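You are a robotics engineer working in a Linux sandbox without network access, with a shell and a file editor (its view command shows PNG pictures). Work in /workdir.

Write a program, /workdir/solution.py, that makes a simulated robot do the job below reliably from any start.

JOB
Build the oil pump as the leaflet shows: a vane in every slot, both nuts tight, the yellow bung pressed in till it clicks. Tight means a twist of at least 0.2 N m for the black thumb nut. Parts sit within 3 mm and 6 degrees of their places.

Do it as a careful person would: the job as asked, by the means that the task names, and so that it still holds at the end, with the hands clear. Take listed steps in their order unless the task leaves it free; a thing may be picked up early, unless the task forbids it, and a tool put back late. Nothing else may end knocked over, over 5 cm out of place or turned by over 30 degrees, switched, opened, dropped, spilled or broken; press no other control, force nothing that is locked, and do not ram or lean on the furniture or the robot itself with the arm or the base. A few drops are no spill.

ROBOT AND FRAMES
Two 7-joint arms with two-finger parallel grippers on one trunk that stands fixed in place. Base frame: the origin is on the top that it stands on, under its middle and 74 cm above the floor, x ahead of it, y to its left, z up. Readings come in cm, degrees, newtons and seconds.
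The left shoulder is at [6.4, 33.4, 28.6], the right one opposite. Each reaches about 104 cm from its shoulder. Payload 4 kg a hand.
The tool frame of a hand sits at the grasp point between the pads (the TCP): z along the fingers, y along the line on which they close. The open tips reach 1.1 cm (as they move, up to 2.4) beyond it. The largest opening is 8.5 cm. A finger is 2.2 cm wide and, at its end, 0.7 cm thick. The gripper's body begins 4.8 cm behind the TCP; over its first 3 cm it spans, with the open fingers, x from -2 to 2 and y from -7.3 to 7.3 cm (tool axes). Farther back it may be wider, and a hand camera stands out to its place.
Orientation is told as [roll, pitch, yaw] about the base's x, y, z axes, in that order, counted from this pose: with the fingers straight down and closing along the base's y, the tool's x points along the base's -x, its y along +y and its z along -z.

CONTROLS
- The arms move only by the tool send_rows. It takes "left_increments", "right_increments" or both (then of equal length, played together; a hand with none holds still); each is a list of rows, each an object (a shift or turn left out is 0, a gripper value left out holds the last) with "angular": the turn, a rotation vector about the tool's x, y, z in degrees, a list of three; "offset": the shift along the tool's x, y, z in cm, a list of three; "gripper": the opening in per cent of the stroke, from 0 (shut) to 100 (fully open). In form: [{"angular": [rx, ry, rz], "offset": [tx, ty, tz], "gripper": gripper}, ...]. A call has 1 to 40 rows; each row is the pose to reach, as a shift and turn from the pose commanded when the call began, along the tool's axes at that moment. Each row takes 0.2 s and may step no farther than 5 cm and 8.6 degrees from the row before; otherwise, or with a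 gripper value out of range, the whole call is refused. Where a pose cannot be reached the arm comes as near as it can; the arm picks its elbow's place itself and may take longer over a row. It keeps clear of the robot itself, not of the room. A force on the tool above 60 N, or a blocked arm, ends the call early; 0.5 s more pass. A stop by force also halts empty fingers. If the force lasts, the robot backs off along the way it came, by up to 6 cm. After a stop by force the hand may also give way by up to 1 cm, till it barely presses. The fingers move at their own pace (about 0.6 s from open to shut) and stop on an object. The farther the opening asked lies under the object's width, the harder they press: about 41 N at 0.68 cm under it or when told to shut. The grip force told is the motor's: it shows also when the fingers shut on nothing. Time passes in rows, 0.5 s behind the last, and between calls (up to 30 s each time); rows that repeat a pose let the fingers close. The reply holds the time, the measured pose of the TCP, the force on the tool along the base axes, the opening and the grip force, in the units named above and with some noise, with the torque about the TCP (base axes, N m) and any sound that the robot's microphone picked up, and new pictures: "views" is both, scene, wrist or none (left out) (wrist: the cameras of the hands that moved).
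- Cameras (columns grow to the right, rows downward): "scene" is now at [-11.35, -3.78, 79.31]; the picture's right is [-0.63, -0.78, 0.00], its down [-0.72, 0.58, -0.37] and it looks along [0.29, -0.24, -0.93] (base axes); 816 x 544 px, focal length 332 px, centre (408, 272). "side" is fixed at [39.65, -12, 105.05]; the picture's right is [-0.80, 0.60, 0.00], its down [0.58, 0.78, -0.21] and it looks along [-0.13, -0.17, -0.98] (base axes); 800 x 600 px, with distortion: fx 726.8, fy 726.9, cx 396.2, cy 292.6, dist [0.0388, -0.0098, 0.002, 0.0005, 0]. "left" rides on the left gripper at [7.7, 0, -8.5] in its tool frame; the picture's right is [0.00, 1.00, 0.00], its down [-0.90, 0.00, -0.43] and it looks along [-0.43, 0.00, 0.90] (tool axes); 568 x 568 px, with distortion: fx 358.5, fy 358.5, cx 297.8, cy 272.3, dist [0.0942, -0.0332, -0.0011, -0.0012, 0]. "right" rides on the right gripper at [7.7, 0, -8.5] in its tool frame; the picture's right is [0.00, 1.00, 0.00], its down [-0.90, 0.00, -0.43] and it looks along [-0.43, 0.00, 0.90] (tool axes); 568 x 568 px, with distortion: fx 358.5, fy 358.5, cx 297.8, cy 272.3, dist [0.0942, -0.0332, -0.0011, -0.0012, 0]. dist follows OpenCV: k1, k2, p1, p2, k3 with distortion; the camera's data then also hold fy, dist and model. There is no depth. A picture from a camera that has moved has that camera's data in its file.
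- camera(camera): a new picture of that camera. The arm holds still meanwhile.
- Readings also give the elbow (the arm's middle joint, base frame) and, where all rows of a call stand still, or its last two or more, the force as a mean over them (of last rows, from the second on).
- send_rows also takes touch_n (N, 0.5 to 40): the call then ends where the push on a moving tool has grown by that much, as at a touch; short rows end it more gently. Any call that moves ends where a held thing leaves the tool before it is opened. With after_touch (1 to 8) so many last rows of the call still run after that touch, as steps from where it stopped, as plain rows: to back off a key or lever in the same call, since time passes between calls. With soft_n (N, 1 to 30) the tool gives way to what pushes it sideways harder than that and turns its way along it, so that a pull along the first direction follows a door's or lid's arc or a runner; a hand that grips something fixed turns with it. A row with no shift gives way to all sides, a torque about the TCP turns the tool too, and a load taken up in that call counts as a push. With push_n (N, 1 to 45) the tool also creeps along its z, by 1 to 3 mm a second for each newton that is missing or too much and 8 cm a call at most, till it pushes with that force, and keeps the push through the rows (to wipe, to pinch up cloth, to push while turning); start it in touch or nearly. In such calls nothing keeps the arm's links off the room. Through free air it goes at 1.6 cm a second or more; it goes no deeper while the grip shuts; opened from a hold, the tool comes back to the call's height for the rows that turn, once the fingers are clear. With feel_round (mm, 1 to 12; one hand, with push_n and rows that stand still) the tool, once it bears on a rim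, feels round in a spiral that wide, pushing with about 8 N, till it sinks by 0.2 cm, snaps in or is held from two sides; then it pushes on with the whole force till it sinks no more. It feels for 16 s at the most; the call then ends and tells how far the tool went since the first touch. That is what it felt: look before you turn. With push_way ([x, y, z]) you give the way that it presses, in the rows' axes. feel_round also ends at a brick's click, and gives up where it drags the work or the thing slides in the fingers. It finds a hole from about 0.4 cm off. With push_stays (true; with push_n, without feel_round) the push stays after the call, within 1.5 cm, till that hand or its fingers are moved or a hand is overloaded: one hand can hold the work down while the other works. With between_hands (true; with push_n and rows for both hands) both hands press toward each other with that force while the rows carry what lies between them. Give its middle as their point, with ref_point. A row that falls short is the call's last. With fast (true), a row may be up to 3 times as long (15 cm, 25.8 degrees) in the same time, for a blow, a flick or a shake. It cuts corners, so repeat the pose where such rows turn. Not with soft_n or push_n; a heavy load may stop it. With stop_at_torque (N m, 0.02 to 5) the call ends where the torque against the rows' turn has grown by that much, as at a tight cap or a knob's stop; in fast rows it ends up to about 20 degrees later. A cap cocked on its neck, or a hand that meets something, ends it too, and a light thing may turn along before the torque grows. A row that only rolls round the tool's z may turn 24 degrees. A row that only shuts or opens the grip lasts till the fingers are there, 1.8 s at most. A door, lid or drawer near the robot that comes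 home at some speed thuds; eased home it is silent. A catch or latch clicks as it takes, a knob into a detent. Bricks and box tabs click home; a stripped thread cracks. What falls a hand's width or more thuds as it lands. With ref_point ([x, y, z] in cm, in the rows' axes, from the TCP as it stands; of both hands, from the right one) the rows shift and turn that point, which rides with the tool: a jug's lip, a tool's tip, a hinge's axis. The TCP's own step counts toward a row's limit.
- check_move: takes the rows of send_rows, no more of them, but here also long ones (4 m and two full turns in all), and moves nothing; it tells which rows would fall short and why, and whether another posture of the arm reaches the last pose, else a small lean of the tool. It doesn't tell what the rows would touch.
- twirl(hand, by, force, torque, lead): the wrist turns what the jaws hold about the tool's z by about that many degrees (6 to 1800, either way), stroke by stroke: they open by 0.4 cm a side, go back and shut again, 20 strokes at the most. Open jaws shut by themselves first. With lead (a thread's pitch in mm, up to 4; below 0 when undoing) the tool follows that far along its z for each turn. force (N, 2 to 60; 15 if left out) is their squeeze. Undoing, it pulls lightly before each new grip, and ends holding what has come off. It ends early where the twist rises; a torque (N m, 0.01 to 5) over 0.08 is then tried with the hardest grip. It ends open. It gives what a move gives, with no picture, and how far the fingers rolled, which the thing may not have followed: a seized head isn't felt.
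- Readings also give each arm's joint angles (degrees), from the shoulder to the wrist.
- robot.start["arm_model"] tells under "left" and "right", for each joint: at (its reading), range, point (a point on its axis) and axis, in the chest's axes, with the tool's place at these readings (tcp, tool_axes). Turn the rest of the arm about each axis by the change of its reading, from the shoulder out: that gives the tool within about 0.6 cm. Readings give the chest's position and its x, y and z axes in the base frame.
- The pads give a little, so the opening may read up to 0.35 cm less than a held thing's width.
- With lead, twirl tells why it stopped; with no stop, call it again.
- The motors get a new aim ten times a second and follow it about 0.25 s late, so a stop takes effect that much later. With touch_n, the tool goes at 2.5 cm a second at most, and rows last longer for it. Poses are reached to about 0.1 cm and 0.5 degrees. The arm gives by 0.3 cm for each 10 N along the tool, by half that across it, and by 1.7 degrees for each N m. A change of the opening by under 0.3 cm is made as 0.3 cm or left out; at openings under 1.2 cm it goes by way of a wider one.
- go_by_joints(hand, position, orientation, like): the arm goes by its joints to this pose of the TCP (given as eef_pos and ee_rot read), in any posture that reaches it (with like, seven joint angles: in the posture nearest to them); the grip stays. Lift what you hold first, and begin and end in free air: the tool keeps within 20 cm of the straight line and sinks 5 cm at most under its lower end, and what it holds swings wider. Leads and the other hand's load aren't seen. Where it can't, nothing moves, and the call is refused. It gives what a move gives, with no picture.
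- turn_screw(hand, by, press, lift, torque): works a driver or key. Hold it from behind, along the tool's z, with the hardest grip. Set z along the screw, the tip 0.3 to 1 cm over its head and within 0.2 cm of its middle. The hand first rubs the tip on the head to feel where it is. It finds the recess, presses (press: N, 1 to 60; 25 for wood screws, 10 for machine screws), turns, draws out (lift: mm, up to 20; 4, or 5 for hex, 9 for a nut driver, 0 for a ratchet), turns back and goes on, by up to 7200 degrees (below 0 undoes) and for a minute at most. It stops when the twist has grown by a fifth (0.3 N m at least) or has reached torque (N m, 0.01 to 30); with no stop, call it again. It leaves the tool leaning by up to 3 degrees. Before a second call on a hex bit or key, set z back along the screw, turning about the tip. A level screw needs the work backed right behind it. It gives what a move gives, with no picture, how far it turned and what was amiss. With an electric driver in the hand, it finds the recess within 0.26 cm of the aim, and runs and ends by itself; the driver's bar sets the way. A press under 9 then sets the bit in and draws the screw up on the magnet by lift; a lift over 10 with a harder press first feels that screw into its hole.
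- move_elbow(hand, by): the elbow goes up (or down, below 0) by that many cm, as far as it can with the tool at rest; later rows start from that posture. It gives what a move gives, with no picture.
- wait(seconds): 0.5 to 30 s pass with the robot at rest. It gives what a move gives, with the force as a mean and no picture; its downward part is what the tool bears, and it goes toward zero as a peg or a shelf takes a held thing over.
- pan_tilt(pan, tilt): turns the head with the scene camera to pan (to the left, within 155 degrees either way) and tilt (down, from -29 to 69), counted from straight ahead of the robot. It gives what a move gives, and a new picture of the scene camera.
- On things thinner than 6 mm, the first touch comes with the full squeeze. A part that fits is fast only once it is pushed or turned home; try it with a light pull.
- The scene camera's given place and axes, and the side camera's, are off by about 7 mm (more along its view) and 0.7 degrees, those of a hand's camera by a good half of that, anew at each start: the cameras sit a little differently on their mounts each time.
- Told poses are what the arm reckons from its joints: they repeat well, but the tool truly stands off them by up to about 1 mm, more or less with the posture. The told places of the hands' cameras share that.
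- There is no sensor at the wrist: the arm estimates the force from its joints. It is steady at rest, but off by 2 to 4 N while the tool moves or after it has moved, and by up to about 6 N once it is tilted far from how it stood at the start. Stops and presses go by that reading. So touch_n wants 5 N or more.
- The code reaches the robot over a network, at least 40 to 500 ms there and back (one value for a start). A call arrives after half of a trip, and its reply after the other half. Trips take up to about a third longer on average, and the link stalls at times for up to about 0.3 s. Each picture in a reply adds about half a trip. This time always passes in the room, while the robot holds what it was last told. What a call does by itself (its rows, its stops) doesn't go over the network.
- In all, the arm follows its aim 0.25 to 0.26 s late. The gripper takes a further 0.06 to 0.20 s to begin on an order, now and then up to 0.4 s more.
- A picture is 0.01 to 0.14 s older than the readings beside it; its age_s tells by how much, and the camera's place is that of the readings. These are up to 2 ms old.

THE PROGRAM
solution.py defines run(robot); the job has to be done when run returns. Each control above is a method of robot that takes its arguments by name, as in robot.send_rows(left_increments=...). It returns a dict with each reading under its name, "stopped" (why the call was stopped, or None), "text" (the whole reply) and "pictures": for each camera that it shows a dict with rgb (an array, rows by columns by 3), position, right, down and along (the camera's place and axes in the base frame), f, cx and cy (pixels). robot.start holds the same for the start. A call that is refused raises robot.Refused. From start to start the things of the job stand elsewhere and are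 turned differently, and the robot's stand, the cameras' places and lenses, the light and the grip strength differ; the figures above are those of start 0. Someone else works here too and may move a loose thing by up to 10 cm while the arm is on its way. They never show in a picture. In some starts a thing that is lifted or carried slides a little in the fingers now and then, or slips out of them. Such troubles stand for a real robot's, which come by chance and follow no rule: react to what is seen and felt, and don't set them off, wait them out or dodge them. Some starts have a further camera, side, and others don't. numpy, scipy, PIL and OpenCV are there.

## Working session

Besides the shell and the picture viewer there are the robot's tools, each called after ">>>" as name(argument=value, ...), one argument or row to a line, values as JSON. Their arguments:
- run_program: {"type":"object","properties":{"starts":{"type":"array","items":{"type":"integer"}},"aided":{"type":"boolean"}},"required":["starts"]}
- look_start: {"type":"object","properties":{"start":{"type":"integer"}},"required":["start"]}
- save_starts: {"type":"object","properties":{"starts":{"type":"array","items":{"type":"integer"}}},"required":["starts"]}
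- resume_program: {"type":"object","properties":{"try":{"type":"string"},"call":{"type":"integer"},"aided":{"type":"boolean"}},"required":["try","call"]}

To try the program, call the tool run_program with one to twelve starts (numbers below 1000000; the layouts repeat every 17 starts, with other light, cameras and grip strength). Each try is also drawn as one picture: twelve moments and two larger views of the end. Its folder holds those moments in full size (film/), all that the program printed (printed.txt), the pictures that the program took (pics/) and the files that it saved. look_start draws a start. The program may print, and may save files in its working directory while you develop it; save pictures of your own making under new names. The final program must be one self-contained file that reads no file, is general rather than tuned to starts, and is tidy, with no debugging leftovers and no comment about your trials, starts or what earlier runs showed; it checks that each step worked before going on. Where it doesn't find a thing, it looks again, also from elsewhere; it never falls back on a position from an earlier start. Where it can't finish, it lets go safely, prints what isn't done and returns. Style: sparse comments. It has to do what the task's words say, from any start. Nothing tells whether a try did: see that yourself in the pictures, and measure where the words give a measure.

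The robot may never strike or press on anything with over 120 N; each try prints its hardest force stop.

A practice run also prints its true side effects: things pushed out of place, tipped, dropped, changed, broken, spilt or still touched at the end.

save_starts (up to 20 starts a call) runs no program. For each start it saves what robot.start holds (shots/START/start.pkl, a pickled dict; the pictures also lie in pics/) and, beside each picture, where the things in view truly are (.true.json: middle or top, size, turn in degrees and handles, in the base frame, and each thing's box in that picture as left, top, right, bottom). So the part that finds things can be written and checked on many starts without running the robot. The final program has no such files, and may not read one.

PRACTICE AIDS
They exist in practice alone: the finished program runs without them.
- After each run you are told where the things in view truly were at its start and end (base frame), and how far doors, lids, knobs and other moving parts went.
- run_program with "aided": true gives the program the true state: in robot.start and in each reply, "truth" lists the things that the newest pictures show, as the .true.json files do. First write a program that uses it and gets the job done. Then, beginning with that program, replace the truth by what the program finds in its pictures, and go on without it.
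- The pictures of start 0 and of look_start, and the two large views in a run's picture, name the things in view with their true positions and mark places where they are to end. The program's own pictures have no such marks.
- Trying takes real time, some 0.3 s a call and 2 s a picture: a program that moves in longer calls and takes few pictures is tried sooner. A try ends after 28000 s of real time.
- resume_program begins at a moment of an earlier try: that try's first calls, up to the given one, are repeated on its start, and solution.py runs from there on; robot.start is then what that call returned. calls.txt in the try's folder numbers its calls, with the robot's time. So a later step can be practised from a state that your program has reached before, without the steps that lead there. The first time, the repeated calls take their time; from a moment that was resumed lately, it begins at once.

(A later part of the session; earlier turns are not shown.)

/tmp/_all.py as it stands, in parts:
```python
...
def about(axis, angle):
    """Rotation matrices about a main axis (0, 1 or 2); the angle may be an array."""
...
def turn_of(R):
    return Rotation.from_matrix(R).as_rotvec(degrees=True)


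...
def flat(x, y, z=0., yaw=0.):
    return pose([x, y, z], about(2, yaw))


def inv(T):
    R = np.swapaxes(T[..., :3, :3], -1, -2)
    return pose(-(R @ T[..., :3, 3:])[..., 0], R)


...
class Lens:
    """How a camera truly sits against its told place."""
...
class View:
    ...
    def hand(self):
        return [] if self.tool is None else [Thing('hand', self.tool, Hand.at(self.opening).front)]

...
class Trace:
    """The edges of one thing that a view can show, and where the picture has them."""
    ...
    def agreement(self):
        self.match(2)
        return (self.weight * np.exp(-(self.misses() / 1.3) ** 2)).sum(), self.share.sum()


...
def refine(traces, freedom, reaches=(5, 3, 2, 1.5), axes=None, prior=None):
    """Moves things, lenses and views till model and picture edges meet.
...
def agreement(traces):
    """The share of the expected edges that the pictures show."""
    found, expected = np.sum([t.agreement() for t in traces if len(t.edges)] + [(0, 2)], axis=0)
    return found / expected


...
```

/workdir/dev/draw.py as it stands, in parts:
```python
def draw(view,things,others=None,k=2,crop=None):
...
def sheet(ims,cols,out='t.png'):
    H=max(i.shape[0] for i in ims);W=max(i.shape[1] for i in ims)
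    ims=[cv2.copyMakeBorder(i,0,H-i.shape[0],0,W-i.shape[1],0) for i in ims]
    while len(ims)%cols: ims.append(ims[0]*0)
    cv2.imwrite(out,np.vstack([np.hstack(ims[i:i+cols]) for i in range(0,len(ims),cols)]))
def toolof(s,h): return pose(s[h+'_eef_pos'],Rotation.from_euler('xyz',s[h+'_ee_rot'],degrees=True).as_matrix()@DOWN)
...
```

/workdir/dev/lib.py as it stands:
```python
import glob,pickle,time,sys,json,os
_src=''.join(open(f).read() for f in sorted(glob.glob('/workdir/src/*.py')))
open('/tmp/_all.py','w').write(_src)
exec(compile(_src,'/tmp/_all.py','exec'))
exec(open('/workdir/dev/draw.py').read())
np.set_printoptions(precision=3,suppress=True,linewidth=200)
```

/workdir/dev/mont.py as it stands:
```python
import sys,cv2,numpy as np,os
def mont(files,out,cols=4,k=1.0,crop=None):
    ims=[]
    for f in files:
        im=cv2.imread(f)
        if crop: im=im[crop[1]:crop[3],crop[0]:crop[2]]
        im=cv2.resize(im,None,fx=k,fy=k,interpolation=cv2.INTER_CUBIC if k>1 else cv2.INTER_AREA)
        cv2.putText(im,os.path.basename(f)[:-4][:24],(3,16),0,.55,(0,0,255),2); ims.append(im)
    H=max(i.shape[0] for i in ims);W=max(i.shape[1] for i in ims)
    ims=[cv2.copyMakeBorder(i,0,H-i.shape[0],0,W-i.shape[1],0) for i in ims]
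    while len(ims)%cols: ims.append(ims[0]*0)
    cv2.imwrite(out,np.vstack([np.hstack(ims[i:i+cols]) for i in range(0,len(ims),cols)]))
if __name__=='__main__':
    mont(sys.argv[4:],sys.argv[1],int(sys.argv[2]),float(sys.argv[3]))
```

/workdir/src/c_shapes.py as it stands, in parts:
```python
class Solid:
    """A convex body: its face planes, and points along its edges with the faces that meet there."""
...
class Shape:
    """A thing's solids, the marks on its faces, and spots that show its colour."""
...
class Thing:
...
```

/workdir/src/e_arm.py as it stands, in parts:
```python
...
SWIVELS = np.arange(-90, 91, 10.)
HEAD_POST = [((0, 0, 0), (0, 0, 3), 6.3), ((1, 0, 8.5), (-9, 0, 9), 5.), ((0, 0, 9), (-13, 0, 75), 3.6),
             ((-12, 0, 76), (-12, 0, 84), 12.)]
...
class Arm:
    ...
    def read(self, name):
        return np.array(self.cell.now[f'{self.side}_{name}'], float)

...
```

>>> run_program(
  starts=[0,1,3,5,6,10,14,16],
)

```text
start 0: the program ran to its end; ended at 30 s after 14 calls; force stops 0; side effects: none; picture: runs/006_start0/film.png
truly, at the start (base frame, cm): port plate middle [20.0, -62.5, 2.2], turned 90.0 degrees; port plate middle [11.0, -62.5, 2.2], turned 90.0 degrees; pump rotor middle [9.7, -47.2, 1.2], turned -123.0 degrees; cam ring middle [27.0, -44.1, 1.2], turned -123.0 degrees; pump vane middle [18.5, -15.2, 1.8], turned -180.0 degrees; pump vane middle [18.5, -11.0, 1.8], turned -180.0 degrees; pump vane middle [18.5, -6.8, 1.8], turned -180.0 degrees; pump vane middle [11.0, -15.2, 1.8], turned -180.0 degrees; pump vane middle [11.0, -11.0, 1.8], turned -180.0 degrees; pump vane middle [11.0, -6.8, 1.8], turned -180.0 degrees; pump cover middle [27.4, -23.8, 0.9], turned -55.0 degrees;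 black thumb nut middle [15.6, -23.2, 0.8], turned -143.0 degrees; black thumb nut middle [30.3, -34.8, 0.8], turned -137.0 degrees; priming bung middle [-4.9, -6.4, 1.0], turned -148.0 degrees
truly, at the end (base frame, cm): port plate middle [20.0, -62.5, 2.2], turned 90.0 degrees; port plate middle [11.0, -62.5, 2.2], turned 90.0 degrees; pump rotor middle [9.7, -47.2, 1.2], turned -123.0 degrees; cam ring middle [27.0, -44.1, 1.2], turned -123.0 degrees; pump vane middle [18.5, -15.2, 1.8], turned -180.0 degrees; pump vane middle [18.5, -11.0, 1.8], turned -180.0 degrees; pump vane middle [18.5, -6.8, 1.8], turned -180.0 degrees; pump vane middle [11.0, -15.2, 1.8], turned -180.0 degrees; pump vane middle [11.0, -11.0, 1.8], turned -180.0 degrees; pump vane middle [11.0, -6.8, 1.8], turned -180.0 degrees; pump cover middle [27.4, -23.8, 0.9], turned -55.0 degrees; black thumb nut middle [15.6, -23.2, 0.8], turned -143.0 degrees; black thumb nut middle [30.3, -34.8, 0.8], turned -137.0 degrees; priming bung middle [-4.9, -6.4, 1.0], turned -148.0 degrees; pen pot middle [-17.0, 2.0, 4.9], turned 90.0 degrees; pump leaflet middle [-13.0, -35.2, 13.3], turned 94.0 degrees
truly, parts that move: spares box right side turns from 90 (shut) to 0 (open) degrees: 0 at the start, 0 to 0 on the way, 0 at the end; spares box right front ear turns from 90 (shut) to 0 (open) degrees: -0 at the start, -0 to -0 on the way, -0 at the end; spares box inner wall turns from 90 (shut) to 0 (open) degrees: 0 at the start, 0 to 0 on the way, 0 at the end
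-110 29 0 [-92.8 -15.2  12.6 118.8   5.4  59.4  -6.4] (np.float64(0.05192938526142272), np.float64(0.2799497209984914)) 17.1
-66 29 0 [-6.690e+01 -1.420e+01 -8.000e-01  1.185e+02  0.000e+00  5.900e+01
  1.000e-01] (np.float64(0.0900836187830437), np.float64(0.2828426406755703)) 19.5
-22 29 0 [-35.5 -14.4  -9.4 118.4  -4.1  59.    5.7] (np.float64(0.058881482190848405), np.float64(0.09999999999999525)) 22.1
22 29 0 [ -5.9 -15.3 -19.8 118.1  -8.6  59.5  11.1] (np.float64(0.08683889237398208), np.float64(0.22360677504510462)) 24.6
66 29 0 [ 36.8 -15.4 -20.3 118.1  -9.2  59.6  12.3] (np.float64(0.06727365679467655), np.float64(0.14142134726242514)) 27.6
110 26 -15 [ 61.6 -20.8 -20.5 120.9 -12.1  62.3  17.2] (np.float64(0.0934216423832303), np.float64(0.31622772989363096)) 30.0

start 1: the program ran to its end; ended at 28 s after 14 calls; force stops 0; side effects: none; picture: runs/006_start1/film.png
truly, at the start (base frame, cm): port plate middle [20.0, -72.5, 2.2], turned 90.0 degrees; port plate middle [11.0, -72.5, 2.2], turned 90.0 degrees; pump rotor middle [31.6, -69.3, 1.2], turned 157.0 degrees; cam ring middle [25.7, -58.5, 1.2], turned -54.0 degrees; pump vane middle [18.5, -25.2, 1.8], turned -180.0 degrees; pump vane middle [18.5, -21.0, 1.8], turned -180.0 degrees; pump vane middle [18.5, -16.8, 1.8], turned -180.0 degrees; pump vane middle [11.0, -25.2, 1.8], turned -180.0 degrees; pump vane middle [11.0, -21.0, 1.8], turned -180.0 degrees; pump vane middle [11.0, -16.8, 1.8], turned -180.0 degrees; pump cover middle [8.6, -45.1, 0.9], turned -57.0 degrees; black thumb nut middle [22.5, -31.6, 0.8], turned -63.0 degrees; black thumb nut middle [36.7, -51.2, 0.8], turned 13.0 degrees; priming bung middle [35.6, -38.4, 1.0], turned -159.0 degrees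; pump leaflet middle [-11.8, -43.6, 13.3], turned 94.0 degrees
truly, at the end (base frame, cm): port plate middle [20.0, -72.5, 2.2], turned 90.0 degrees; port plate middle [11.0, -72.5, 2.2], turned 90.0 degrees; pump rotor middle [31.6, -69.3, 1.2], turned 157.0 degrees; cam ring middle [25.7, -58.5, 1.2], turned -54.0 degrees; pump vane middle [18.5, -25.2, 1.8], turned -180.0 degrees; pump vane middle [18.5, -21.0, 1.8], turned -180.0 degrees; pump vane middle [18.5, -16.8, 1.8], turned -180.0 degrees; pump vane middle [11.0, -25.2, 1.8], turned -180.0 degrees; pump vane middle [11.0, -21.0, 1.8], turned -180.0 degrees; pump vane middle [11.0, -16.8, 1.8], turned -180.0 degrees; pump cover middle [8.6, -45.1, 0.9], turned -57.0 degrees; black thumb nut middle [22.5, -31.6, 0.8], turned -63.0 degrees; black thumb nut middle [36.7, -51.2, 0.8], turned 13.0 degrees; priming bung middle [35.6, -38.4, 1.0], turned -159.0 degrees; pen pot middle [-17.0, -8.0, 4.9], turned 90.0 degrees; spares box left front ear middle [11.1, 13.2, 0.2], turned to -0.0 degrees (shut 90.0, open 0.0)
truly, parts that move: spares box right back ear turns from 90 (shut) to 0 (open) degrees: 0 at the start, 0 to 0 on the way, 0 at the end; spares box right side turns from 90 (shut) to 0 (open) degrees: 0 at the start, 0 to 0 on the way, 0 at the end; spares box inner wall turns from 90 (shut) to 0 (open) degrees: 0 at the start, 0 to 0 on the way, 0 at the end; spares box wall top turns from 90 (shut) to 0 (open) degrees: -0 at the start, -0 to -0 on the way, -0 at the end; spares box left front ear turns from 90 (shut) to 0 (open) degrees: -0 at the start, -0 to -0 on the way, -0 at the end
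-110 29 0 [-93.2 -15.3  12.3 119.    5.1  59.   -6.7] (np.float64(0.08449737125953082), np.float64(0.3080832872126308)) 14.4
-66 29 0 [-82.  -14.5 -11.5 118.3  -4.6  59.2   6.2] (np.float64(0.04969321257708759), np.float64(0.2828426406755703)) 16.6
-22 29 0 [-48.3 -15.  -18.8 118.1  -7.8  59.4  10.5] (np.float64(0.05189205623091627), np.float64(0.30808328721262385)) 19.2
22 29 0 [ -5.5 -15.2 -19.6 118.1  -8.2  59.5  11. ] (np.float64(0.049898197599606224), np.float64(0.1957169449106158)) 22.2
66 29 0 [ 36.8 -15.4 -20.6 118.1  -9.   59.6  12. ] (np.float64(0.09956353433664616), np.float64(0.11896454759321545)) 25.2
110 26 -15 [ 61.7 -20.6 -20.2 120.9 -12.1  62.4  17.4] (np.float64(0.05032174113210055), np.float64(0.11896454759322186)) 27.4

start 3: the program ran to its end; ended at 34 s after 15 calls; force stops 0; side effects: none; picture: runs/006_start3/film.png
truly, at the start (base frame, cm): port plate middle [15.0, 77.5, 2.2], turned -90.0 degrees; port plate middle [24.0, 77.5, 2.2], turned -90.0 degrees; pump rotor middle [6.9, 44.1, 1.2], turned 118.0 degrees; cam ring middle [3.8, 69.3, 1.2], turned 104.0 degrees; pump vane middle [16.5, 30.2, 1.8], turned 0.0 degrees; pump vane middle [16.5, 26.0, 1.8], turned 0.0 degrees; pump vane middle [16.5, 21.8, 1.8], turned 0.0 degrees; pump vane middle [24.0, 30.2, 1.8], turned 0.0 degrees; pump vane middle [24.0, 26.0, 1.8], turned 0.0 degrees; pump vane middle [24.0, 21.8, 1.8], turned 0.0 degrees; pump cover middle [19.7, 13.3, 0.9], turned 77.0 degrees; black thumb nut middle [16.7, 63.5, 0.8], turned -114.0 degrees; black thumb nut middle [33.3, 29.9, 0.8], turned 135.0 degrees; priming bung middle [13.4, 27.1, 1.0], turned -116.0 degrees; pen pot middle [52.0, 13.0, 4.9], turned -90.0 degrees; pump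 leaflet middle [40.7, 60.6, 13.3], turned -96.0 degrees
truly, at the end (base frame, cm): port plate middle [15.0, 77.5, 2.2], turned -90.0 degrees; port plate middle [24.0, 77.5, 2.2], turned -90.0 degrees; pump rotor middle [6.9, 44.1, 1.2], turned 118.0 degrees; cam ring middle [3.8, 69.3, 1.2], turned 104.0 degrees; pump vane middle [16.5, 30.2, 1.8], turned 0.0 degrees; pump vane middle [16.5, 26.0, 1.8], turned 0.0 degrees; pump vane middle [16.5, 21.8, 1.8], turned 0.0 degrees; pump vane middle [24.0, 30.2, 1.8], turned 0.0 degrees; pump vane middle [24.0, 26.0, 1.8], turned 0.0 degrees; pump vane middle [24.0, 21.8, 1.8], turned 0.0 degrees; pump cover middle [19.7, 13.3, 0.9], turned 77.0 degrees; black thumb nut middle [16.7, 63.5, 0.8], turned -114.0 degrees; black thumb nut middle [33.3, 29.9, 0.8], turned 135.0 degrees; priming bung middle [13.4, 27.1, 1.0], turned -116.0 degrees; box leaflet middle [44.9, -25.0, 13.3], turned -90.0 degrees; spares box inner wall middle [14.0, -3.3, 0.2], turned to 0.0 degrees (shut 90.0, open 0.0)
truly, parts that move: spares box left side turns from 90 (shut) to 0 (open) degrees: 0 at the start, 0 to 0 on the way, 0 at the end; spares box inner wall turns from 90 (shut) to 0 (open) degrees: 0 at the start, 0 to 0 on the way, 0 at the end
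110 29 0 [-93.8 -15.1  11.9 118.9   5.1  59.2  -6.4] (np.float64(0.05646422302884795), np.float64(0.26769658552849335)) 18.2
66 29 0 [-81.3 -14.6 -11.  118.6  -4.6  58.7   6.1] (np.float64(0.09081725104762435), np.float64(0.22360677504512513)) 20.8
22 29 0 [-49.1 -15.1 -19.  118.1  -8.4  59.6  11.4] (np.float64(0.054800269260895824), np.float64(0.19999999999997206)) 23.8
-22 29 0 [ -6.2 -15.2 -19.7 118.1  -8.8  59.7  11.7] (np.float64(0.022594052311814147), np.float64(0.15546462831418742)) 27.2
-66 29 0 [ 36.6 -15.4 -20.8 118.2  -8.9  59.6  11.8] (np.float64(0.033088384618378264), np.float64(0.1999999999999967)) 30.6
-110 26 -15 [ 61.7 -20.8 -20.3 121.  -12.2  62.2  17.4] (np.float64(0.05322397193386843), np.float64(0.21970828721999378)) 33.2

start 5: the program ran to its end; ended at 29 s after 15 calls; force stops 0; side effects: none; picture: runs/006_start5/film.png
truly, at the start (base frame, cm): port plate middle [20.0, -72.5, 2.2], turned 90.0 degrees; port plate middle [11.0, -72.5, 2.2], turned 90.0 degrees; pump rotor middle [26.2, -46.2, 1.2], turned 1.0 degrees; cam ring middle [33.2, -63.0, 1.2], turned -94.0 degrees; pump vane middle [18.5, -25.2, 1.8], turned -180.0 degrees; pump vane middle [18.5, -21.0, 1.8], turned -180.0 degrees; pump vane middle [18.5, -16.8, 1.8], turned -180.0 degrees; pump vane middle [11.0, -25.2, 1.8], turned -180.0 degrees; pump vane middle [11.0, -21.0, 1.8], turned -180.0 degrees; pump vane middle [11.0, -16.8, 1.8], turned -180.0 degrees; pump cover middle [25.6, -30.3, 0.9], turned 67.0 degrees; black thumb nut middle [16.9, -32.6, 0.8], turned 84.0 degrees; black thumb nut middle [36.0, -15.8, 0.8], turned -153.0 degrees; priming bung middle [7.2, -43.9, 1.0], turned -128.0 degrees; spares box right front ear middle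 [30.9, 13.2, 0.2], turned to -0.0 degrees (shut 90.0, open 0.0)
truly, at the end (base frame, cm): port plate middle [20.0, -72.5, 2.2], turned 90.0 degrees; port plate middle [11.0, -72.5, 2.2], turned 90.0 degrees; pump rotor middle [26.2, -46.2, 1.2], turned 1.0 degrees; cam ring middle [33.2, -63.0, 1.2], turned -94.0 degrees; pump vane middle [18.5, -25.2, 1.8], turned -180.0 degrees; pump vane middle [18.5, -21.0, 1.8], turned -180.0 degrees; pump vane middle [18.5, -16.8, 1.8], turned -180.0 degrees; pump vane middle [11.0, -25.2, 1.8], turned -180.0 degrees; pump vane middle [11.0, -21.0, 1.8], turned -180.0 degrees; pump vane middle [11.0, -16.8, 1.8], turned -180.0 degrees; pump cover middle [25.6, -30.3, 0.9], turned 67.0 degrees; black thumb nut middle [16.9, -32.6, 0.8], turned 84.0 degrees; black thumb nut middle [36.0, -15.8, 0.8], turned -153.0 degrees; priming bung middle [7.2, -43.9, 1.0], turned -128.0 degrees; pen pot middle [-17.0, -8.0, 4.9], turned 90.0 degrees; spares box left front ear middle [11.1, 13.2, 0.2], turned to -0.0 degrees (shut 90.0, open 0.0)
truly, parts that move: spares box right front ear turns from 90 (shut) to 0 (open) degrees: -0 at the start, -0 to -0 on the way, -0 at the end; spares box right back ear turns from 90 (shut) to 0 (open) degrees: 0 at the start, 0 to 0 on the way, 0 at the end; spares box right side turns from 90 (shut) to 0 (open) degrees: 0 at the start, 0 to 0 on the way, 0 at the end; spares box inner wall turns from 90 (shut) to 0 (open) degrees: 0 at the start, 0 to 0 on the way, 0 at the end; spares box wall top turns from 90 (shut) to 0 (open) degrees: -0 at the start, -0 to -0 on the way, -0 at the end; spares box left front ear turns from 90 (shut) to 0 (open) degrees: -0 at the start, -0 to -0 on the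 way, -0 at the end
-110 29 0 [-93.3 -15.3  12.2 119.    5.1  59.   -6.6] (np.float64(0.07707013526503749), np.float64(0.19571694491061473)) 17.4
-66 29 0 [-81.2 -14.5 -10.7 118.3  -4.7  59.    6.2] (np.float64(0.0729166200228758), np.float64(0.15535723132850132)) 19.4
-22 29 0 [-48.5 -15.  -18.8 118.   -8.1  59.7  10.6] (np.float64(0.07602624001617676), np.float64(0.2327787158321842)) 21.7
22 29 0 [ -6.2 -15.2 -20.1 118.1  -8.4  59.5  11.3] (np.float64(0.07334538916997593), np.float64(0.28715444768147447)) 24.4
66 29 0 [ 36.9 -15.5 -20.4 118.3  -9.   59.5  12.1] (np.float64(0.03759055657374282), np.float64(0.21970828721998764)) 27.1
110 26 -15 [ 61.7 -20.7 -20.3 120.9 -12.   62.2  17. ] (np.float64(0.05186072537311111), np.float64(0.40630594506250045)) 29.0

start 6: the program ran to its end; ended at 28 s after 14 calls; force stops 0; side effects: none; picture: runs/006_start6/film.png
truly, at the start (base frame, cm): port plate middle [15.0, 77.5, 2.2], turned -90.0 degrees; port plate middle [24.0, 77.5, 2.2], turned -90.0 degrees; pump rotor middle [1.8, 68.9, 1.2], turned -143.0 degrees; cam ring middle [27.7, 54.2, 1.2], turned 167.0 degrees; pump vane middle [16.5, 30.2, 1.8], turned 0.0 degrees; pump vane middle [16.5, 26.0, 1.8], turned 0.0 degrees; pump vane middle [16.5, 21.8, 1.8], turned 0.0 degrees; pump vane middle [24.0, 30.2, 1.8], turned 0.0 degrees; pump vane middle [24.0, 26.0, 1.8], turned 0.0 degrees; pump vane middle [24.0, 21.8, 1.8], turned 0.0 degrees; pump cover middle [9.1, 43.1, 0.9], turned 4.0 degrees; black thumb nut middle [5.7, 53.7, 0.8], turned 25.0 degrees; black thumb nut middle [23.3, 38.8, 0.8], turned 92.0 degrees; priming bung middle [32.9, 21.1, 1.0], turned 144.0 degrees; pen pot middle [52.0, 13.0, 4.9], turned -90.0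 degrees; spares box left front ear middle [23.9, -8.2, 0.2], turned to -0.0 degrees (shut 90.0, open 0.0)
truly, at the end (base frame, cm): port plate middle [15.0, 77.5, 2.2], turned -90.0 degrees; port plate middle [24.0, 77.5, 2.2], turned -90.0 degrees; pump rotor middle [1.8, 68.9, 1.2], turned -143.0 degrees; cam ring middle [27.7, 54.2, 1.2], turned 167.0 degrees; pump vane middle [16.5, 30.2, 1.8], turned 0.0 degrees; pump vane middle [16.5, 26.0, 1.8], turned 0.0 degrees; pump vane middle [16.5, 21.8, 1.8], turned 0.0 degrees; pump vane middle [24.0, 30.2, 1.8], turned 0.0 degrees; pump vane middle [24.0, 26.0, 1.8], turned 0.0 degrees; pump vane middle [24.0, 21.8, 1.8], turned 0.0 degrees; pump cover middle [9.1, 43.1, 0.9], turned 4.0 degrees; black thumb nut middle [5.7, 53.7, 0.8], turned 25.0 degrees; black thumb nut middle [23.3, 38.8, 0.8], turned 92.0 degrees; priming bung middle [32.9, 21.1, 1.0], turned 144.0 degrees; box leaflet middle [44.9, -25.0, 13.3], turned -90.0 degrees; spares box inner wall middle [14.0, -3.3, 0.2], turned to 0.0 degrees (shut 90.0, open 0.0)
truly, parts that move: spares box left front ear turns from 90 (shut) to 0 (open) degrees: -0 at the start, -0 to -0 on the way, -0 at the end; spares box left back ear turns from 90 (shut) to 0 (open) degrees: 0 at the start, 0 to 0 on the way, 0 at the end; spares box inner wall turns from 90 (shut) to 0 (open) degrees: 0 at the start, 0 to 0 on the way, 0 at the end
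110 29 0 [-92.1 -15.4  12.8 119.    5.8  59.2  -7.3] (np.float64(0.07698593170725679), np.float64(0.19999999999999574)) 14.2
66 29 0 [-67.2 -14.3  -0.6 118.6  -0.4  58.9   0.9] (np.float64(0.056201212414266094), np.float64(0.22360677504513554)) 16.8
22 29 0 [-36.2 -14.6  -9.8 118.5  -4.5  58.9   6.3] (np.float64(0.06538267119272174), np.float64(0.35720067687954893)) 19.5
-22 29 0 [ -5.7 -15.2 -19.6 118.1  -8.5  59.6  11.1] (np.float64(0.06342792303995913), np.float64(0.22360677504511944)) 22.2
-66 29 0 [ 36.9 -15.3 -20.2 118.2  -9.1  59.6  12.2] (np.float64(0.026738393922257277), np.float64(0.1000000000000006)) 25.4
-110 26 -15 [ 62.  -20.6 -20.3 120.8 -11.9  62.4  17.1] (np.float64(0.06910523846104684), np.float64(0.32406084570803956)) 27.9

start 10: the program ran to its end; ended at 28 s after 15 calls; force stops 0; side effects: none; picture: runs/006_start10/film.png
truly, at the start (base frame, cm): port plate middle [15.0, 77.5, 2.2], turned -90.0 degrees; port plate middle [24.0, 77.5, 2.2], turned -90.0 degrees; pump rotor middle [24.8, 51.4, 1.2], turned -53.0 degrees; cam ring middle [2.8, 68.1, 1.2], turned -3.0 degrees; pump vane middle [16.5, 30.2, 1.8], turned 0.0 degrees; pump vane middle [16.5, 26.0, 1.8], turned 0.0 degrees; pump vane middle [16.5, 21.8, 1.8], turned 0.0 degrees; pump vane middle [24.0, 30.2, 1.8], turned 0.0 degrees; pump vane middle [24.0, 26.0, 1.8], turned 0.0 degrees; pump vane middle [24.0, 21.8, 1.8], turned 0.0 degrees; pump cover middle [25.7, 65.0, 0.9], turned 131.0 degrees; black thumb nut middle [31.8, 19.5, 0.8], turned 107.0 degrees; black thumb nut middle [17.6, 41.7, 0.8], turned -123.0 degrees; priming bung middle [-1.7, 27.9, 1.0], turned 82.0 degrees; pen pot middle [52.0, 13.0, 4.9], turned -90.0 degrees;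 spares box left front ear middle [23.9, -8.2, 0.2], turned to -0.0 degrees (shut 90.0, open 0.0)
truly, at the end (base frame, cm): port plate middle [15.0, 77.5, 2.2], turned -90.0 degrees; port plate middle [24.0, 77.5, 2.2], turned -90.0 degrees; pump rotor middle [24.8, 51.4, 1.2], turned -53.0 degrees; cam ring middle [2.8, 68.1, 1.2], turned -3.0 degrees; pump vane middle [16.5, 30.2, 1.8], turned 0.0 degrees; pump vane middle [16.5, 26.0, 1.8], turned 0.0 degrees; pump vane middle [16.5, 21.8, 1.8], turned 0.0 degrees; pump vane middle [24.0, 30.2, 1.8], turned 0.0 degrees; pump vane middle [24.0, 26.0, 1.8], turned 0.0 degrees; pump vane middle [24.0, 21.8, 1.8], turned 0.0 degrees; pump cover middle [25.7, 65.0, 0.9], turned 131.0 degrees; black thumb nut middle [31.8, 19.5, 0.8], turned 107.0 degrees; black thumb nut middle [17.6, 41.7, 0.8], turned -123.0 degrees; priming bung middle [-1.7, 27.9, 1.0], turned 82.0 degrees; box leaflet middle [44.9, -25.0, 13.3], turned -90.0 degrees; spares box inner wall middle [14.0, -3.3, 0.2], turned to 0.0 degrees (shut 90.0, open 0.0)
truly, parts that move: spares box left front ear turns from 90 (shut) to 0 (open) degrees: -0 at the start, -0 to -0 on the way, -0 at the end; spares box left back ear turns from 90 (shut) to 0 (open) degrees: 0 at the start, 0 to 0 on the way, 0 at the end; spares box inner wall turns from 90 (shut) to 0 (open) degrees: 0 at the start, 0 to 0 on the way, 0 at the end
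110 29 0 [-93.7 -15.3  11.9 119.    5.3  59.1  -6.6] (np.float64(0.07743811111868229), np.float64(0.2678212549072552)) 15.2
66 29 0 [-81.9 -14.4 -11.7 118.3  -4.4  59.1   5.6] (np.float64(0.12065205277088663), np.float64(0.3784918346282354)) 17.2
22 29 0 [-48.1 -15.3 -18.5 118.4  -8.   59.2  10.7] (np.float64(0.09479066809174815), np.float64(0.3826353475632073)) 19.8
-22 29 0 [ -5.4 -15.2 -19.2 118.1  -8.5  59.6  11.4] (np.float64(0.04141964121731793), np.float64(4.536100702227905e-15)) 22.7
-66 29 0 [ 36.7 -15.4 -20.7 118.3  -8.9  59.4  11.8] (np.float64(0.04811262875830725), np.float64(0.22360677504512796)) 25.6
-110 26 -15 [ 61.3 -20.6 -20.6 120.8 -12.2  62.4  17.4] (np.float64(0.06237436935093778), np.float64(0.22360677504513227)) 27.8

start 14: the program ran to its end; ended at 30 s after 15 calls; force stops 0; side effects: none; picture: runs/006_start14/film.png
truly, at the start (base frame, cm): port plate middle [20.0, -62.5, 2.2], turned 90.0 degrees; port plate middle [11.0, -62.5, 2.2], turned 90.0 degrees; pump rotor middle [29.4, -56.0, 1.2], turned -79.0 degrees; cam ring middle [24.4, -37.5, 1.2], turned 127.0 degrees; pump vane middle [18.5, -15.2, 1.8], turned -180.0 degrees; pump vane middle [18.5, -11.0, 1.8], turned -180.0 degrees; pump vane middle [18.5, -6.8, 1.8], turned -180.0 degrees; pump vane middle [11.0, -15.2, 1.8], turned -180.0 degrees; pump vane middle [11.0, -11.0, 1.8], turned -180.0 degrees; pump vane middle [11.0, -6.8, 1.8], turned -180.0 degrees; pump cover middle [9.9, -45.6, 0.9], turned 136.0 degrees; black thumb nut middle [35.3, -40.5, 0.8], turned 76.0 degrees; black thumb nut middle [35.3, -26.8, 0.8], turned -150.0 degrees; priming bung middle [15.6, -22.4, 1.0], turned 67.0 degrees
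truly, at the end (base frame, cm): port plate middle [20.0, -62.5, 2.2], turned 90.0 degrees; port plate middle [11.0, -62.5, 2.2], turned 90.0 degrees; pump rotor middle [29.4, -56.0, 1.2], turned -79.0 degrees; cam ring middle [24.4, -37.5, 1.2], turned 127.0 degrees; pump vane middle [18.5, -15.2, 1.8], turned -180.0 degrees; pump vane middle [18.5, -11.0, 1.8], turned -180.0 degrees; pump vane middle [18.5, -6.8, 1.8], turned -180.0 degrees; pump vane middle [11.0, -15.2, 1.8], turned -180.0 degrees; pump vane middle [11.0, -11.0, 1.8], turned -180.0 degrees; pump vane middle [11.0, -6.8, 1.8], turned -180.0 degrees; pump cover middle [9.9, -45.6, 0.9], turned 136.0 degrees; black thumb nut middle [35.3, -40.5, 0.8], turned 76.0 degrees; black thumb nut middle [35.3, -26.8, 0.8], turned -150.0 degrees; priming bung middle [15.6, -22.4, 1.0], turned 67.0 degrees; pen pot middle [-17.0, 2.0, 4.9], turned 90.0 degrees; pump leaflet middle [-11.2, -31.2, 13.3], turned 87.0 degrees
truly, parts that move: spares box right side turns from 90 (shut) to 0 (open) degrees: 0 at the start, 0 to 0 on the way, 0 at the end; spares box right front ear turns from 90 (shut) to 0 (open) degrees: -0 at the start, -0 to -0 on the way, -0 at the end; spares box inner wall turns from 90 (shut) to 0 (open) degrees: 0 at the start, 0 to 0 on the way, 0 at the end
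-110 29 0 [-93.9 -15.3  11.6 119.1   5.2  59.   -6.4] (np.float64(0.045093574887333475), np.float64(0.1999999999999982)) 17.5
-66 29 0 [-81.3 -14.5 -11.1 118.3  -4.3  59.1   5.6] (np.float64(0.0544923423632367), np.float64(0.37849183462824254)) 19.6
-22 29 0 [-49.4 -15.2 -19.5 118.2  -8.2  59.5  11.2] (np.float64(0.06767561725613158), np.float64(0.4240642127937132)) 22.1
22 29 0 [ -5.7 -15.1 -19.7 118.   -8.2  59.7  11.2] (np.float64(0.0514697691602966), np.float64(0.37084105581191606)) 25.0
66 29 0 [ 36.8 -15.5 -20.5 118.4  -9.1  59.4  12.1] (np.float64(0.05681158254662255), np.float64(0.2326352679256913)) 27.9
110 26 -15 [ 61.9 -20.7 -19.9 121.1 -12.4  62.2  17.6] (np.float64(0.04396352111031544), np.float64(0.23263526792568526)) 30.1

start 16: the program ran to its end; ended at 35 s after 15 calls; force stops 0; side effects: none; picture: runs/006_start16/film.png
truly, at the start (base frame, cm): port plate middle [20.0, -62.5, 2.2], turned 90.0 degrees; port plate middle [11.0, -62.5, 2.2], turned 90.0 degrees; pump rotor middle [25.7, -27.9, 1.2], turned -8.0 degrees; cam ring middle [22.7, -48.0, 1.2], turned -62.0 degrees; pump vane middle [18.5, -15.2, 1.8], turned -180.0 degrees; pump vane middle [18.5, -11.0, 1.8], turned -180.0 degrees; pump vane middle [18.5, -6.8, 1.8], turned -180.0 degrees; pump vane middle [11.0, -15.2, 1.8], turned -180.0 degrees; pump vane middle [11.0, -11.0, 1.8], turned -180.0 degrees; pump vane middle [11.0, -6.8, 1.8], turned -180.0 degrees; pump cover middle [5.3, -16.6, 0.9], turned 98.0 degrees; black thumb nut middle [10.0, -25.6, 0.8], turned 63.0 degrees; black thumb nut middle [24.1, -4.1, 0.8], turned -158.0 degrees; priming bung middle [27.4, -14.0, 1.0], turned -64.0 degrees
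truly, at the end (base frame, cm): port plate middle [20.0, -62.5, 2.2], turned 90.0 degrees; port plate middle [11.0, -62.5, 2.2], turned 90.0 degrees; pump rotor middle [25.7, -27.9, 1.2], turned -8.0 degrees; cam ring middle [22.7, -48.0, 1.2], turned -62.0 degrees; pump vane middle [18.5, -15.2, 1.8], turned -180.0 degrees; pump vane middle [18.5, -11.0, 1.8], turned -180.0 degrees; pump vane middle [18.5, -6.8, 1.8], turned -180.0 degrees; pump vane middle [11.0, -15.2, 1.8], turned -180.0 degrees; pump vane middle [11.0, -11.0, 1.8], turned -180.0 degrees; pump vane middle [11.0, -6.8, 1.8], turned -180.0 degrees; pump cover middle [5.3, -16.6, 0.9], turned 98.0 degrees; black thumb nut middle [10.0, -25.6, 0.8], turned 63.0 degrees; black thumb nut middle [24.1, -4.1, 0.8], turned -158.0 degrees; priming bung middle [27.4, -14.0, 1.0], turned -64.0 degrees; pen pot middle [-17.0, 2.0, 4.9], turned 90.0 degrees; pump leaflet middle [-11.8, -33.5, 13.3], turned 86.0 degrees
truly, parts that move: spares box right side turns from 90 (shut) to 0 (open) degrees: 0 at the start, 0 to 0 on the way, 0 at the end; spares box right front ear turns from 90 (shut) to 0 (open) degrees: -0 at the start, -0 to -0 on the way, -0 at the end; spares box inner wall turns from 90 (shut) to 0 (open) degrees: 0 at the start, 0 to 0 on the way, 0 at the end
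-110 29 0 [-80.3 -16.7  21.3 119.3   9.7  59.6 -11.9] (np.float64(0.02179144657714873), np.float64(0.1893782349678342)) 19.4
-66 29 0 [-65.9 -14.4   0.4 118.6   0.   59.    0.4] (np.float64(0.017949782547591605), np.float64(0.2828426406755702)) 22.1
-22 29 0 [-35.4 -14.6  -9.4 118.5  -4.1  58.9   5.6] (np.float64(0.0747334239126001), np.float64(0.15535723132849552)) 25.0
22 29 0 [ -5.7 -15.2 -19.7 118.1  -8.3  59.5  11.3] (np.float64(0.08253979288784659), np.float64(0.35689340861026947)) 28.0
66 29 0 [ 37.  -15.5 -20.3 118.3  -9.1  59.5  11.9] (np.float64(0.04906701602982006), np.float64(0.22360677504512455)) 31.4
110 26 -15 [ 61.7 -20.6 -20.3 120.8 -12.1  62.5  17.4] (np.float64(0.11768221213171282), np.float64(0.21986016949373727)) 34.2
```

```bash
cd /workdir && ls runs/006_start0/pics | head -3; python3 dev/mont.py t.png 6 0.58 runs/006_start0/pics/00[1-9]*right.png runs/006_start0/pics/01*right.png runs/006_start3/pics/00[1-9]*left.png runs/006_start3/pics/01*left.png 2>&1 | tail -1; ls runs/006_start0/pics
```

```text
000_left.json
000_left.png
000_right.json
000_left.json
000_left.png
000_right.json
000_right.png
000_scene.json
000_scene.png
000_side.json
000_side.png
006_right.json
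006_right.png
008_right.json
008_right.png
011_right.json
011_right.png
013_right.json
013_right.png
016_right.json
016_right.png
018_right.json
018_right.png
```

```bash
cd /workdir && python3 dev/mont.py t.png 4 0.75 $(ls runs/006_start0/pics/*right.png | tail -6) $(ls runs/006_start3/pics/*left.png | tail -6)
```

```text
(no output)
```

View /workdir/t.png

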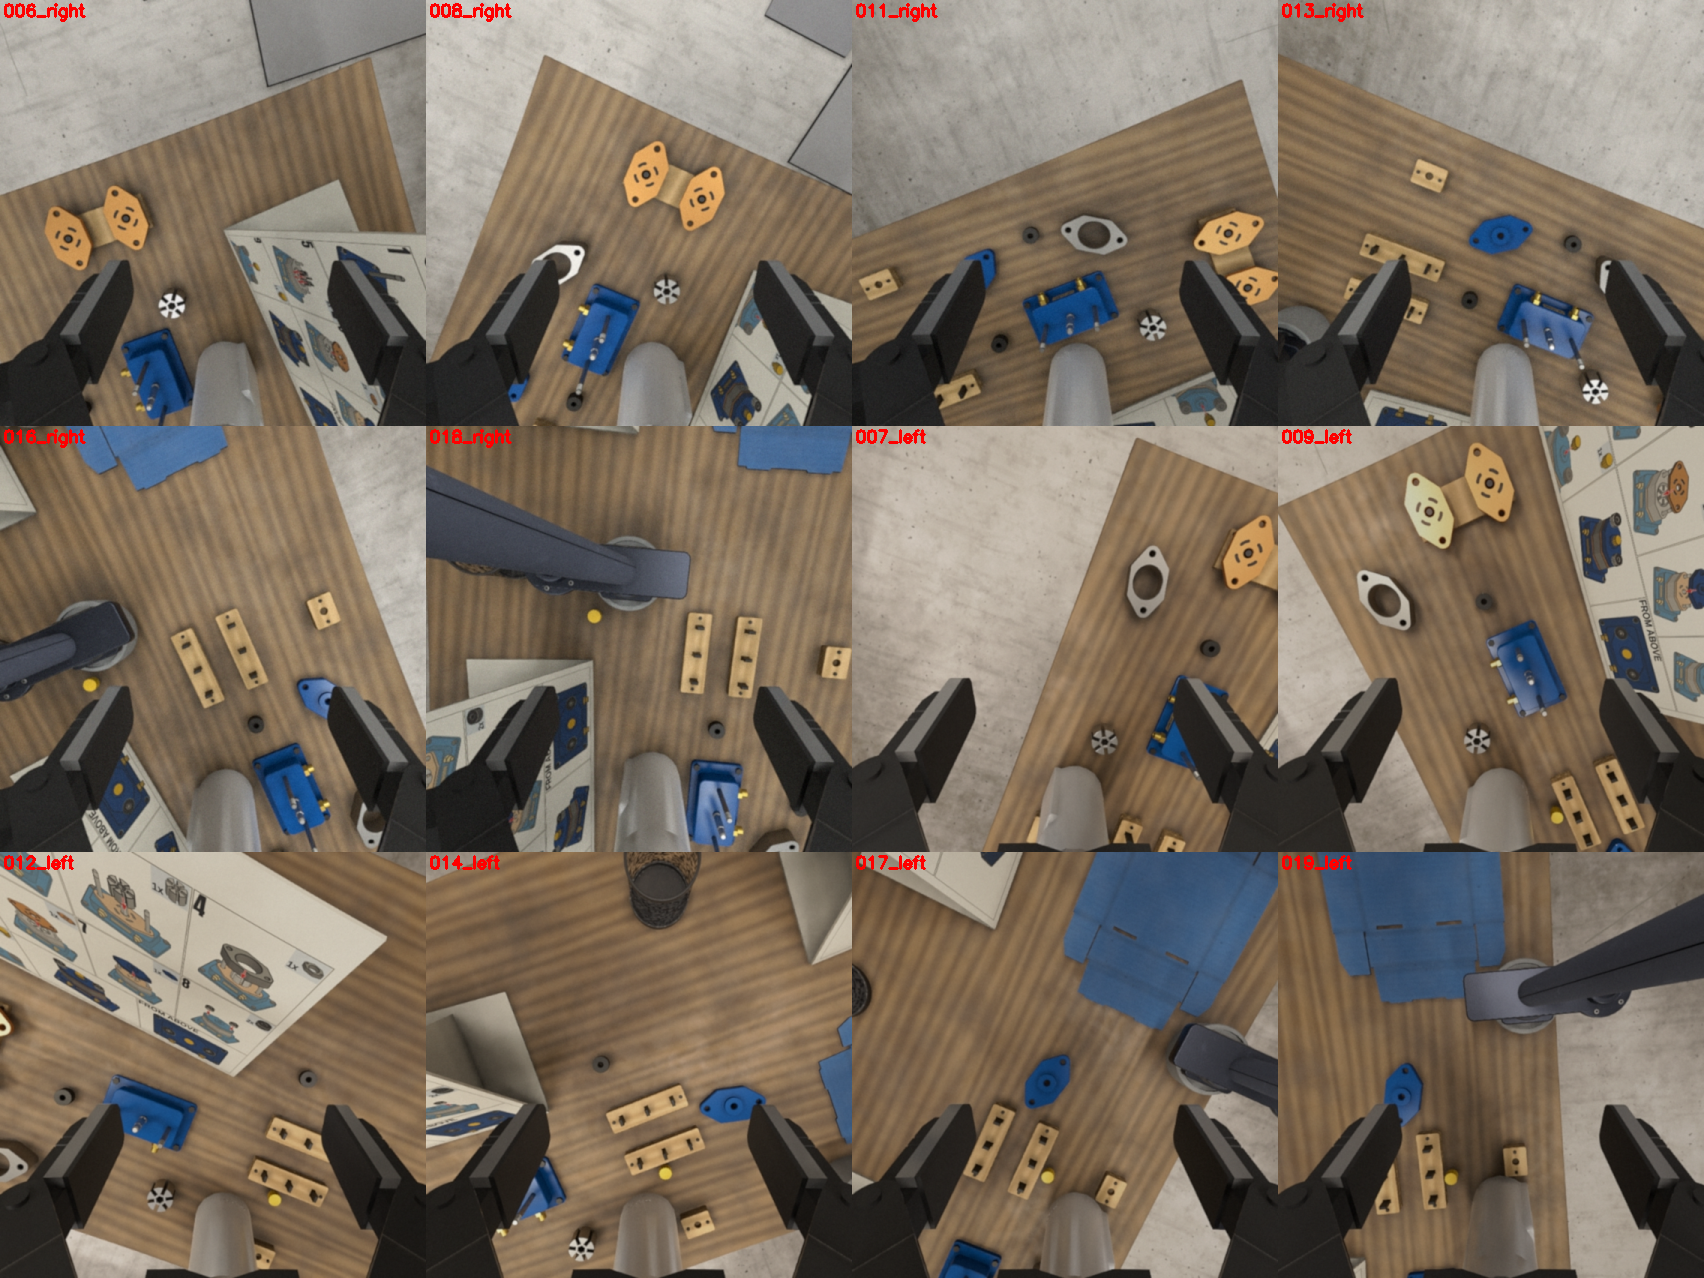

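```bash
cd /workdir && sed -i 's/((1, 0, 8.5), (-9, 0, 9), 5.)/((4.2, 0, 9), (-9, 0, 9), 4.9)/' src/e_arm.py && cat > dev/t4.py <<'EOF'
exec(open('/workdir/dev/lib.py').read())
def load(k):
    side,sh=pickle.load(open(f'runs/006_start{k}/survey.pkl','rb'));L=Lens()
    return [View(p,L,T,o) for p,T,o in sh]
def wedge(w,y0,y1,yt,h): 
    return Shape([Solid(np.array([(s*w,y,z) for s in(-1,1) for y,z in((y0,0.1),(yt,h),(yt+.1,h-.1),(y0+.1,0))]),1.)])
best=[]
data=[(load(3),flat(40.7,60.6,0,-96)),(load(14),flat(-11.2,-31.2,0,87)),(load(16),flat(-11.8,-33.5,0,86)),(load(1),flat(-11.8,-43.6,0,94))]
def sc(p):
    a=b=0
    for V,T in data:
        t=Thing('l',T,wedge(p[0],p[1],0,p[2],p[3]));tr=[Trace(v,t,v.hand()) for v in V]
        refine(tr,{t:(.5,.5,.03,.05,.05,2)},(6,3,2));a+=agreement(tr)
    return a/len(data)
p=[21,-9.65,1.,26.5]
for it in range(2):
  for i,st in((2,1),(0,.3),(3,.4),(1,.3)):
    c=[p[:i]+[p[i]+st*d/(1+it)]+p[i+1:] for d in range(-4,5)];s=[sc(x) for x in c];p=c[np.argmax(s)];print(p,max(s))
V,T=data[0];t=Thing('l',T,wedge(p[0],p[1],0,p[2],p[3]));V2,T2=data[1];t2=Thing('l',T2,t.shape)
sheet([draw(v,[t],v.hand(),k=.8) for v in V[1:4]]+[draw(v,[t2],v.hand(),k=.8) for v in (V2[0],V2[1],V2[5])],3)
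EOF
python3 dev/t4.py
```

```text
[21, -9.65, 5.0, 26.5] 0.5239812753351861
[20.7, -9.65, 5.0, 26.5] 0.5467859677486673
[20.7, -9.65, 5.0, 25.7] 0.5562878129861494
[20.7, -9.65, 5.0, 25.7] 0.5562878129861494
[20.7, -9.65, 5.0, 25.7] 0.5562878129861494
[20.849999999999998, -9.65, 5.0, 25.7] 0.595714568648896
[20.849999999999998, -9.65, 5.0, 25.7] 0.595714568648896
[20.849999999999998, -9.65, 5.0, 25.7] 0.595714568648896
```

View /workdir/t.png

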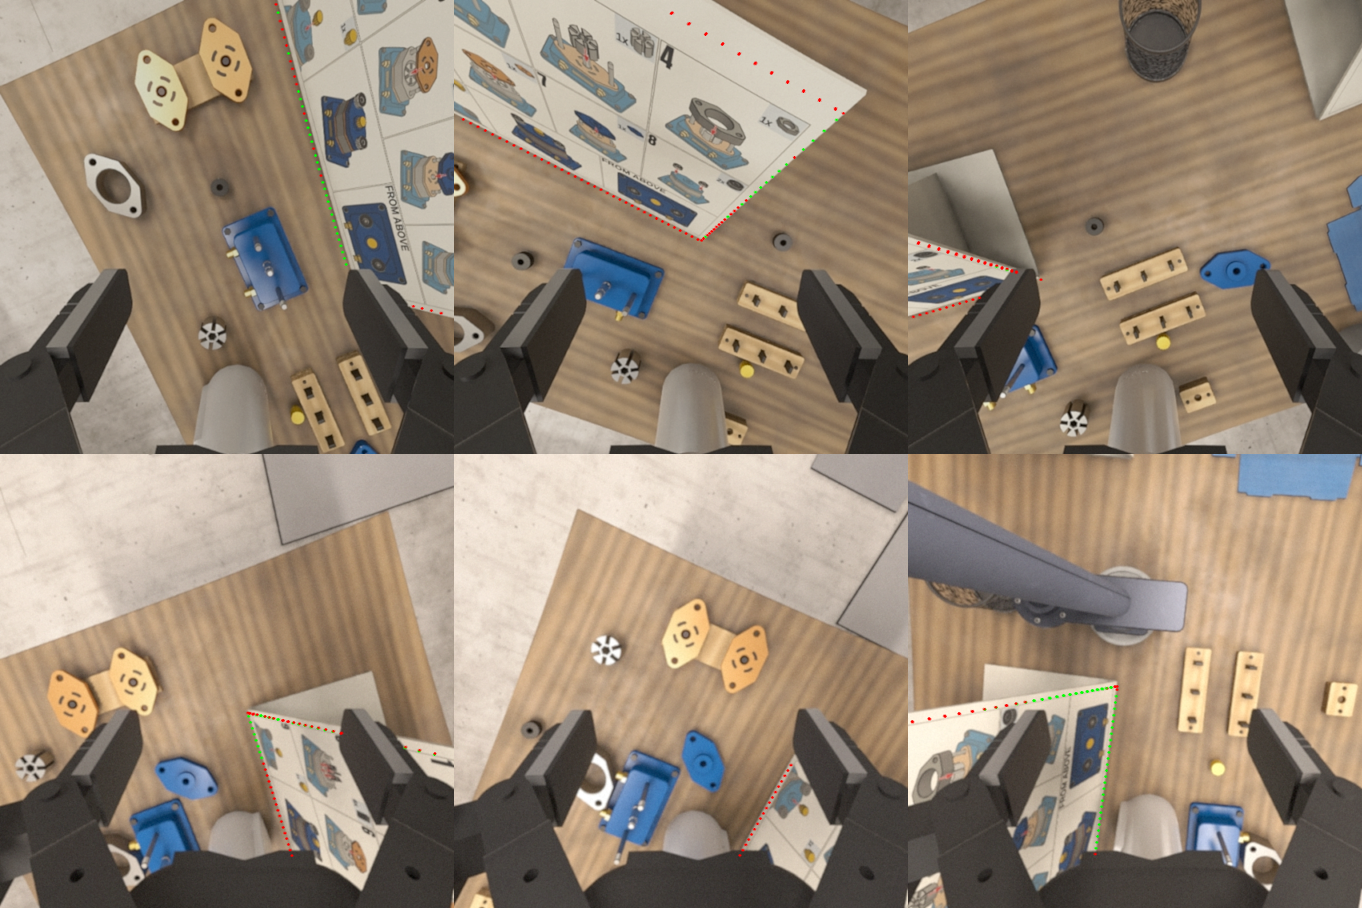

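```bash
cd /workdir && cat > dev/t4.py <<'EOF'
exec(open('/workdir/dev/lib.py').read())
for k in range(17):
    st=pickle.load(open(f'shots/{k}/start.pkl','rb'));o=[]
    for h in('left','right'):
        v=View(st['pictures'][h]);M=inv(toolof(st,h))@v.told
        o.append(f"{M[:3,3].round(2)} {turn_of(M[:3,:3]@about(2,-90)).round(1)} f{v.focal[0]:.0f} {v.middle.round()} {v.size}")
    print(k,*o)
EOF
python3 dev/t4.py
```

```text
0 [ 7.61 -0.01 -8.41] [  0.  -25.6   0.1] f358 [298. 272.] [568 568] [ 7.66  0.02 -8.52] [  0.  -25.6  -0. ] f358 [298. 272.] [568 568]
1 [ 7.65 -0.02 -8.41] [ -0.1 -25.4   0. ] f358 [298. 272.] [568 568] [ 7.65 -0.03 -8.52] [ -0.1 -25.4   0. ] f358 [298. 272.] [568 568]
2 [ 7.62  0.01 -8.39] [  0.  -25.6   0.1] f358 [298. 272.] [568 568] [ 7.65  0.   -8.47] [ -0.  -25.5   0.1] f358 [298. 272.] [568 568]
3 [ 7.63  0.05 -8.41] [  0.  -25.6  -0. ] f358 [298. 272.] [568 568] [ 7.68  0.06 -8.5 ] [  0.  -25.6   0. ] f358 [298. 272.] [568 568]
4 [ 7.71  0.03 -8.4 ] [ -0.  -25.5   0. ] f358 [298. 272.] [568 568] [ 7.69  0.05 -8.5 ] [  0.1 -25.6   0. ] f358 [298. 272.] [568 568]
5 [ 7.63 -0.07 -8.42] [  0.1 -25.5   0. ] f358 [298. 272.] [568 568] [ 7.64 -0.02 -8.52] [  0.2 -25.5   0.1] f358 [298. 272.] [568 568]
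6 [ 7.71 -0.06 -8.4 ] [ -0.  -25.6   0. ] f358 [298. 272.] [568 568] [ 7.7  0.  -8.5] [ -0.1 -25.5   0. ] f358 [298. 272.] [568 568]
7 [ 7.64 -0.04 -8.44] [ -0.1 -25.5  -0. ] f358 [298. 272.] [568 568] [ 7.66 -0.01 -8.52] [ -0.  -25.5  -0.1] f358 [298. 272.] [568 568]
8 [ 7.64  0.01 -8.41] [  0.1 -25.6  -0. ] f358 [298. 272.] [568 568] [ 7.67 -0.01 -8.5 ] [  0.  -25.6   0.1] f358 [298. 272.] [568 568]
9 [ 7.64  0.05 -8.41] [  0.  -25.4  -0. ] f358 [298. 272.] [568 568] [ 7.66  0.03 -8.5 ] [ -0.  -25.4  -0. ] f358 [298. 272.] [568 568]
10 [ 7.65 -0.01 -8.43] [  0.  -25.5   0. ] f358 [298. 272.] [568 568] [ 7.67  0.01 -8.5 ] [ -0.  -25.5   0. ] f358 [298. 272.] [568 568]
11 [ 7.67  0.05 -8.43] [ -0.  -25.4   0.1] f358 [298. 272.] [568 568] [ 7.71  0.01 -8.47] [ -0.  -25.5   0.1] f358 [298. 272.] [568 568]
12 [ 7.67  0.03 -8.4 ] [ -0.  -25.4   0. ] f358 [298. 272.] [568 568] [ 7.67  0.02 -8.5 ] [ -0.  -25.4   0. ] f358 [298. 272.] [568 568]
13 [ 7.66  0.06 -8.41] [ -0.1 -25.4   0.1] f358 [298. 272.] [568 568] [ 7.66  0.04 -8.52] [ -0.1 -25.4   0.1] f358 [298. 272.] [568 568]
14 [ 7.65  0.06 -8.42] [  0.  -25.5  -0. ] f358 [298. 272.] [568 568] [ 7.73  0.03 -8.49] [  0.  -25.4  -0. ] f358 [298. 272.] [568 568]
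15 [ 7.77  0.03 -8.4 ] [ -0.  -25.5   0. ] f358 [298. 272.] [568 568] [ 7.74  0.01 -8.51] [ -0.1 -25.5  -0. ] f358 [298. 272.] [568 568]
16 [ 7.6  -0.02 -8.43] [ -0.1 -25.5  -0.1] f358 [298. 272.] [568 568] [ 7.61 -0.   -8.52] [ -0.1 -25.5  -0.1] f358 [298. 272.] [568 568]
```

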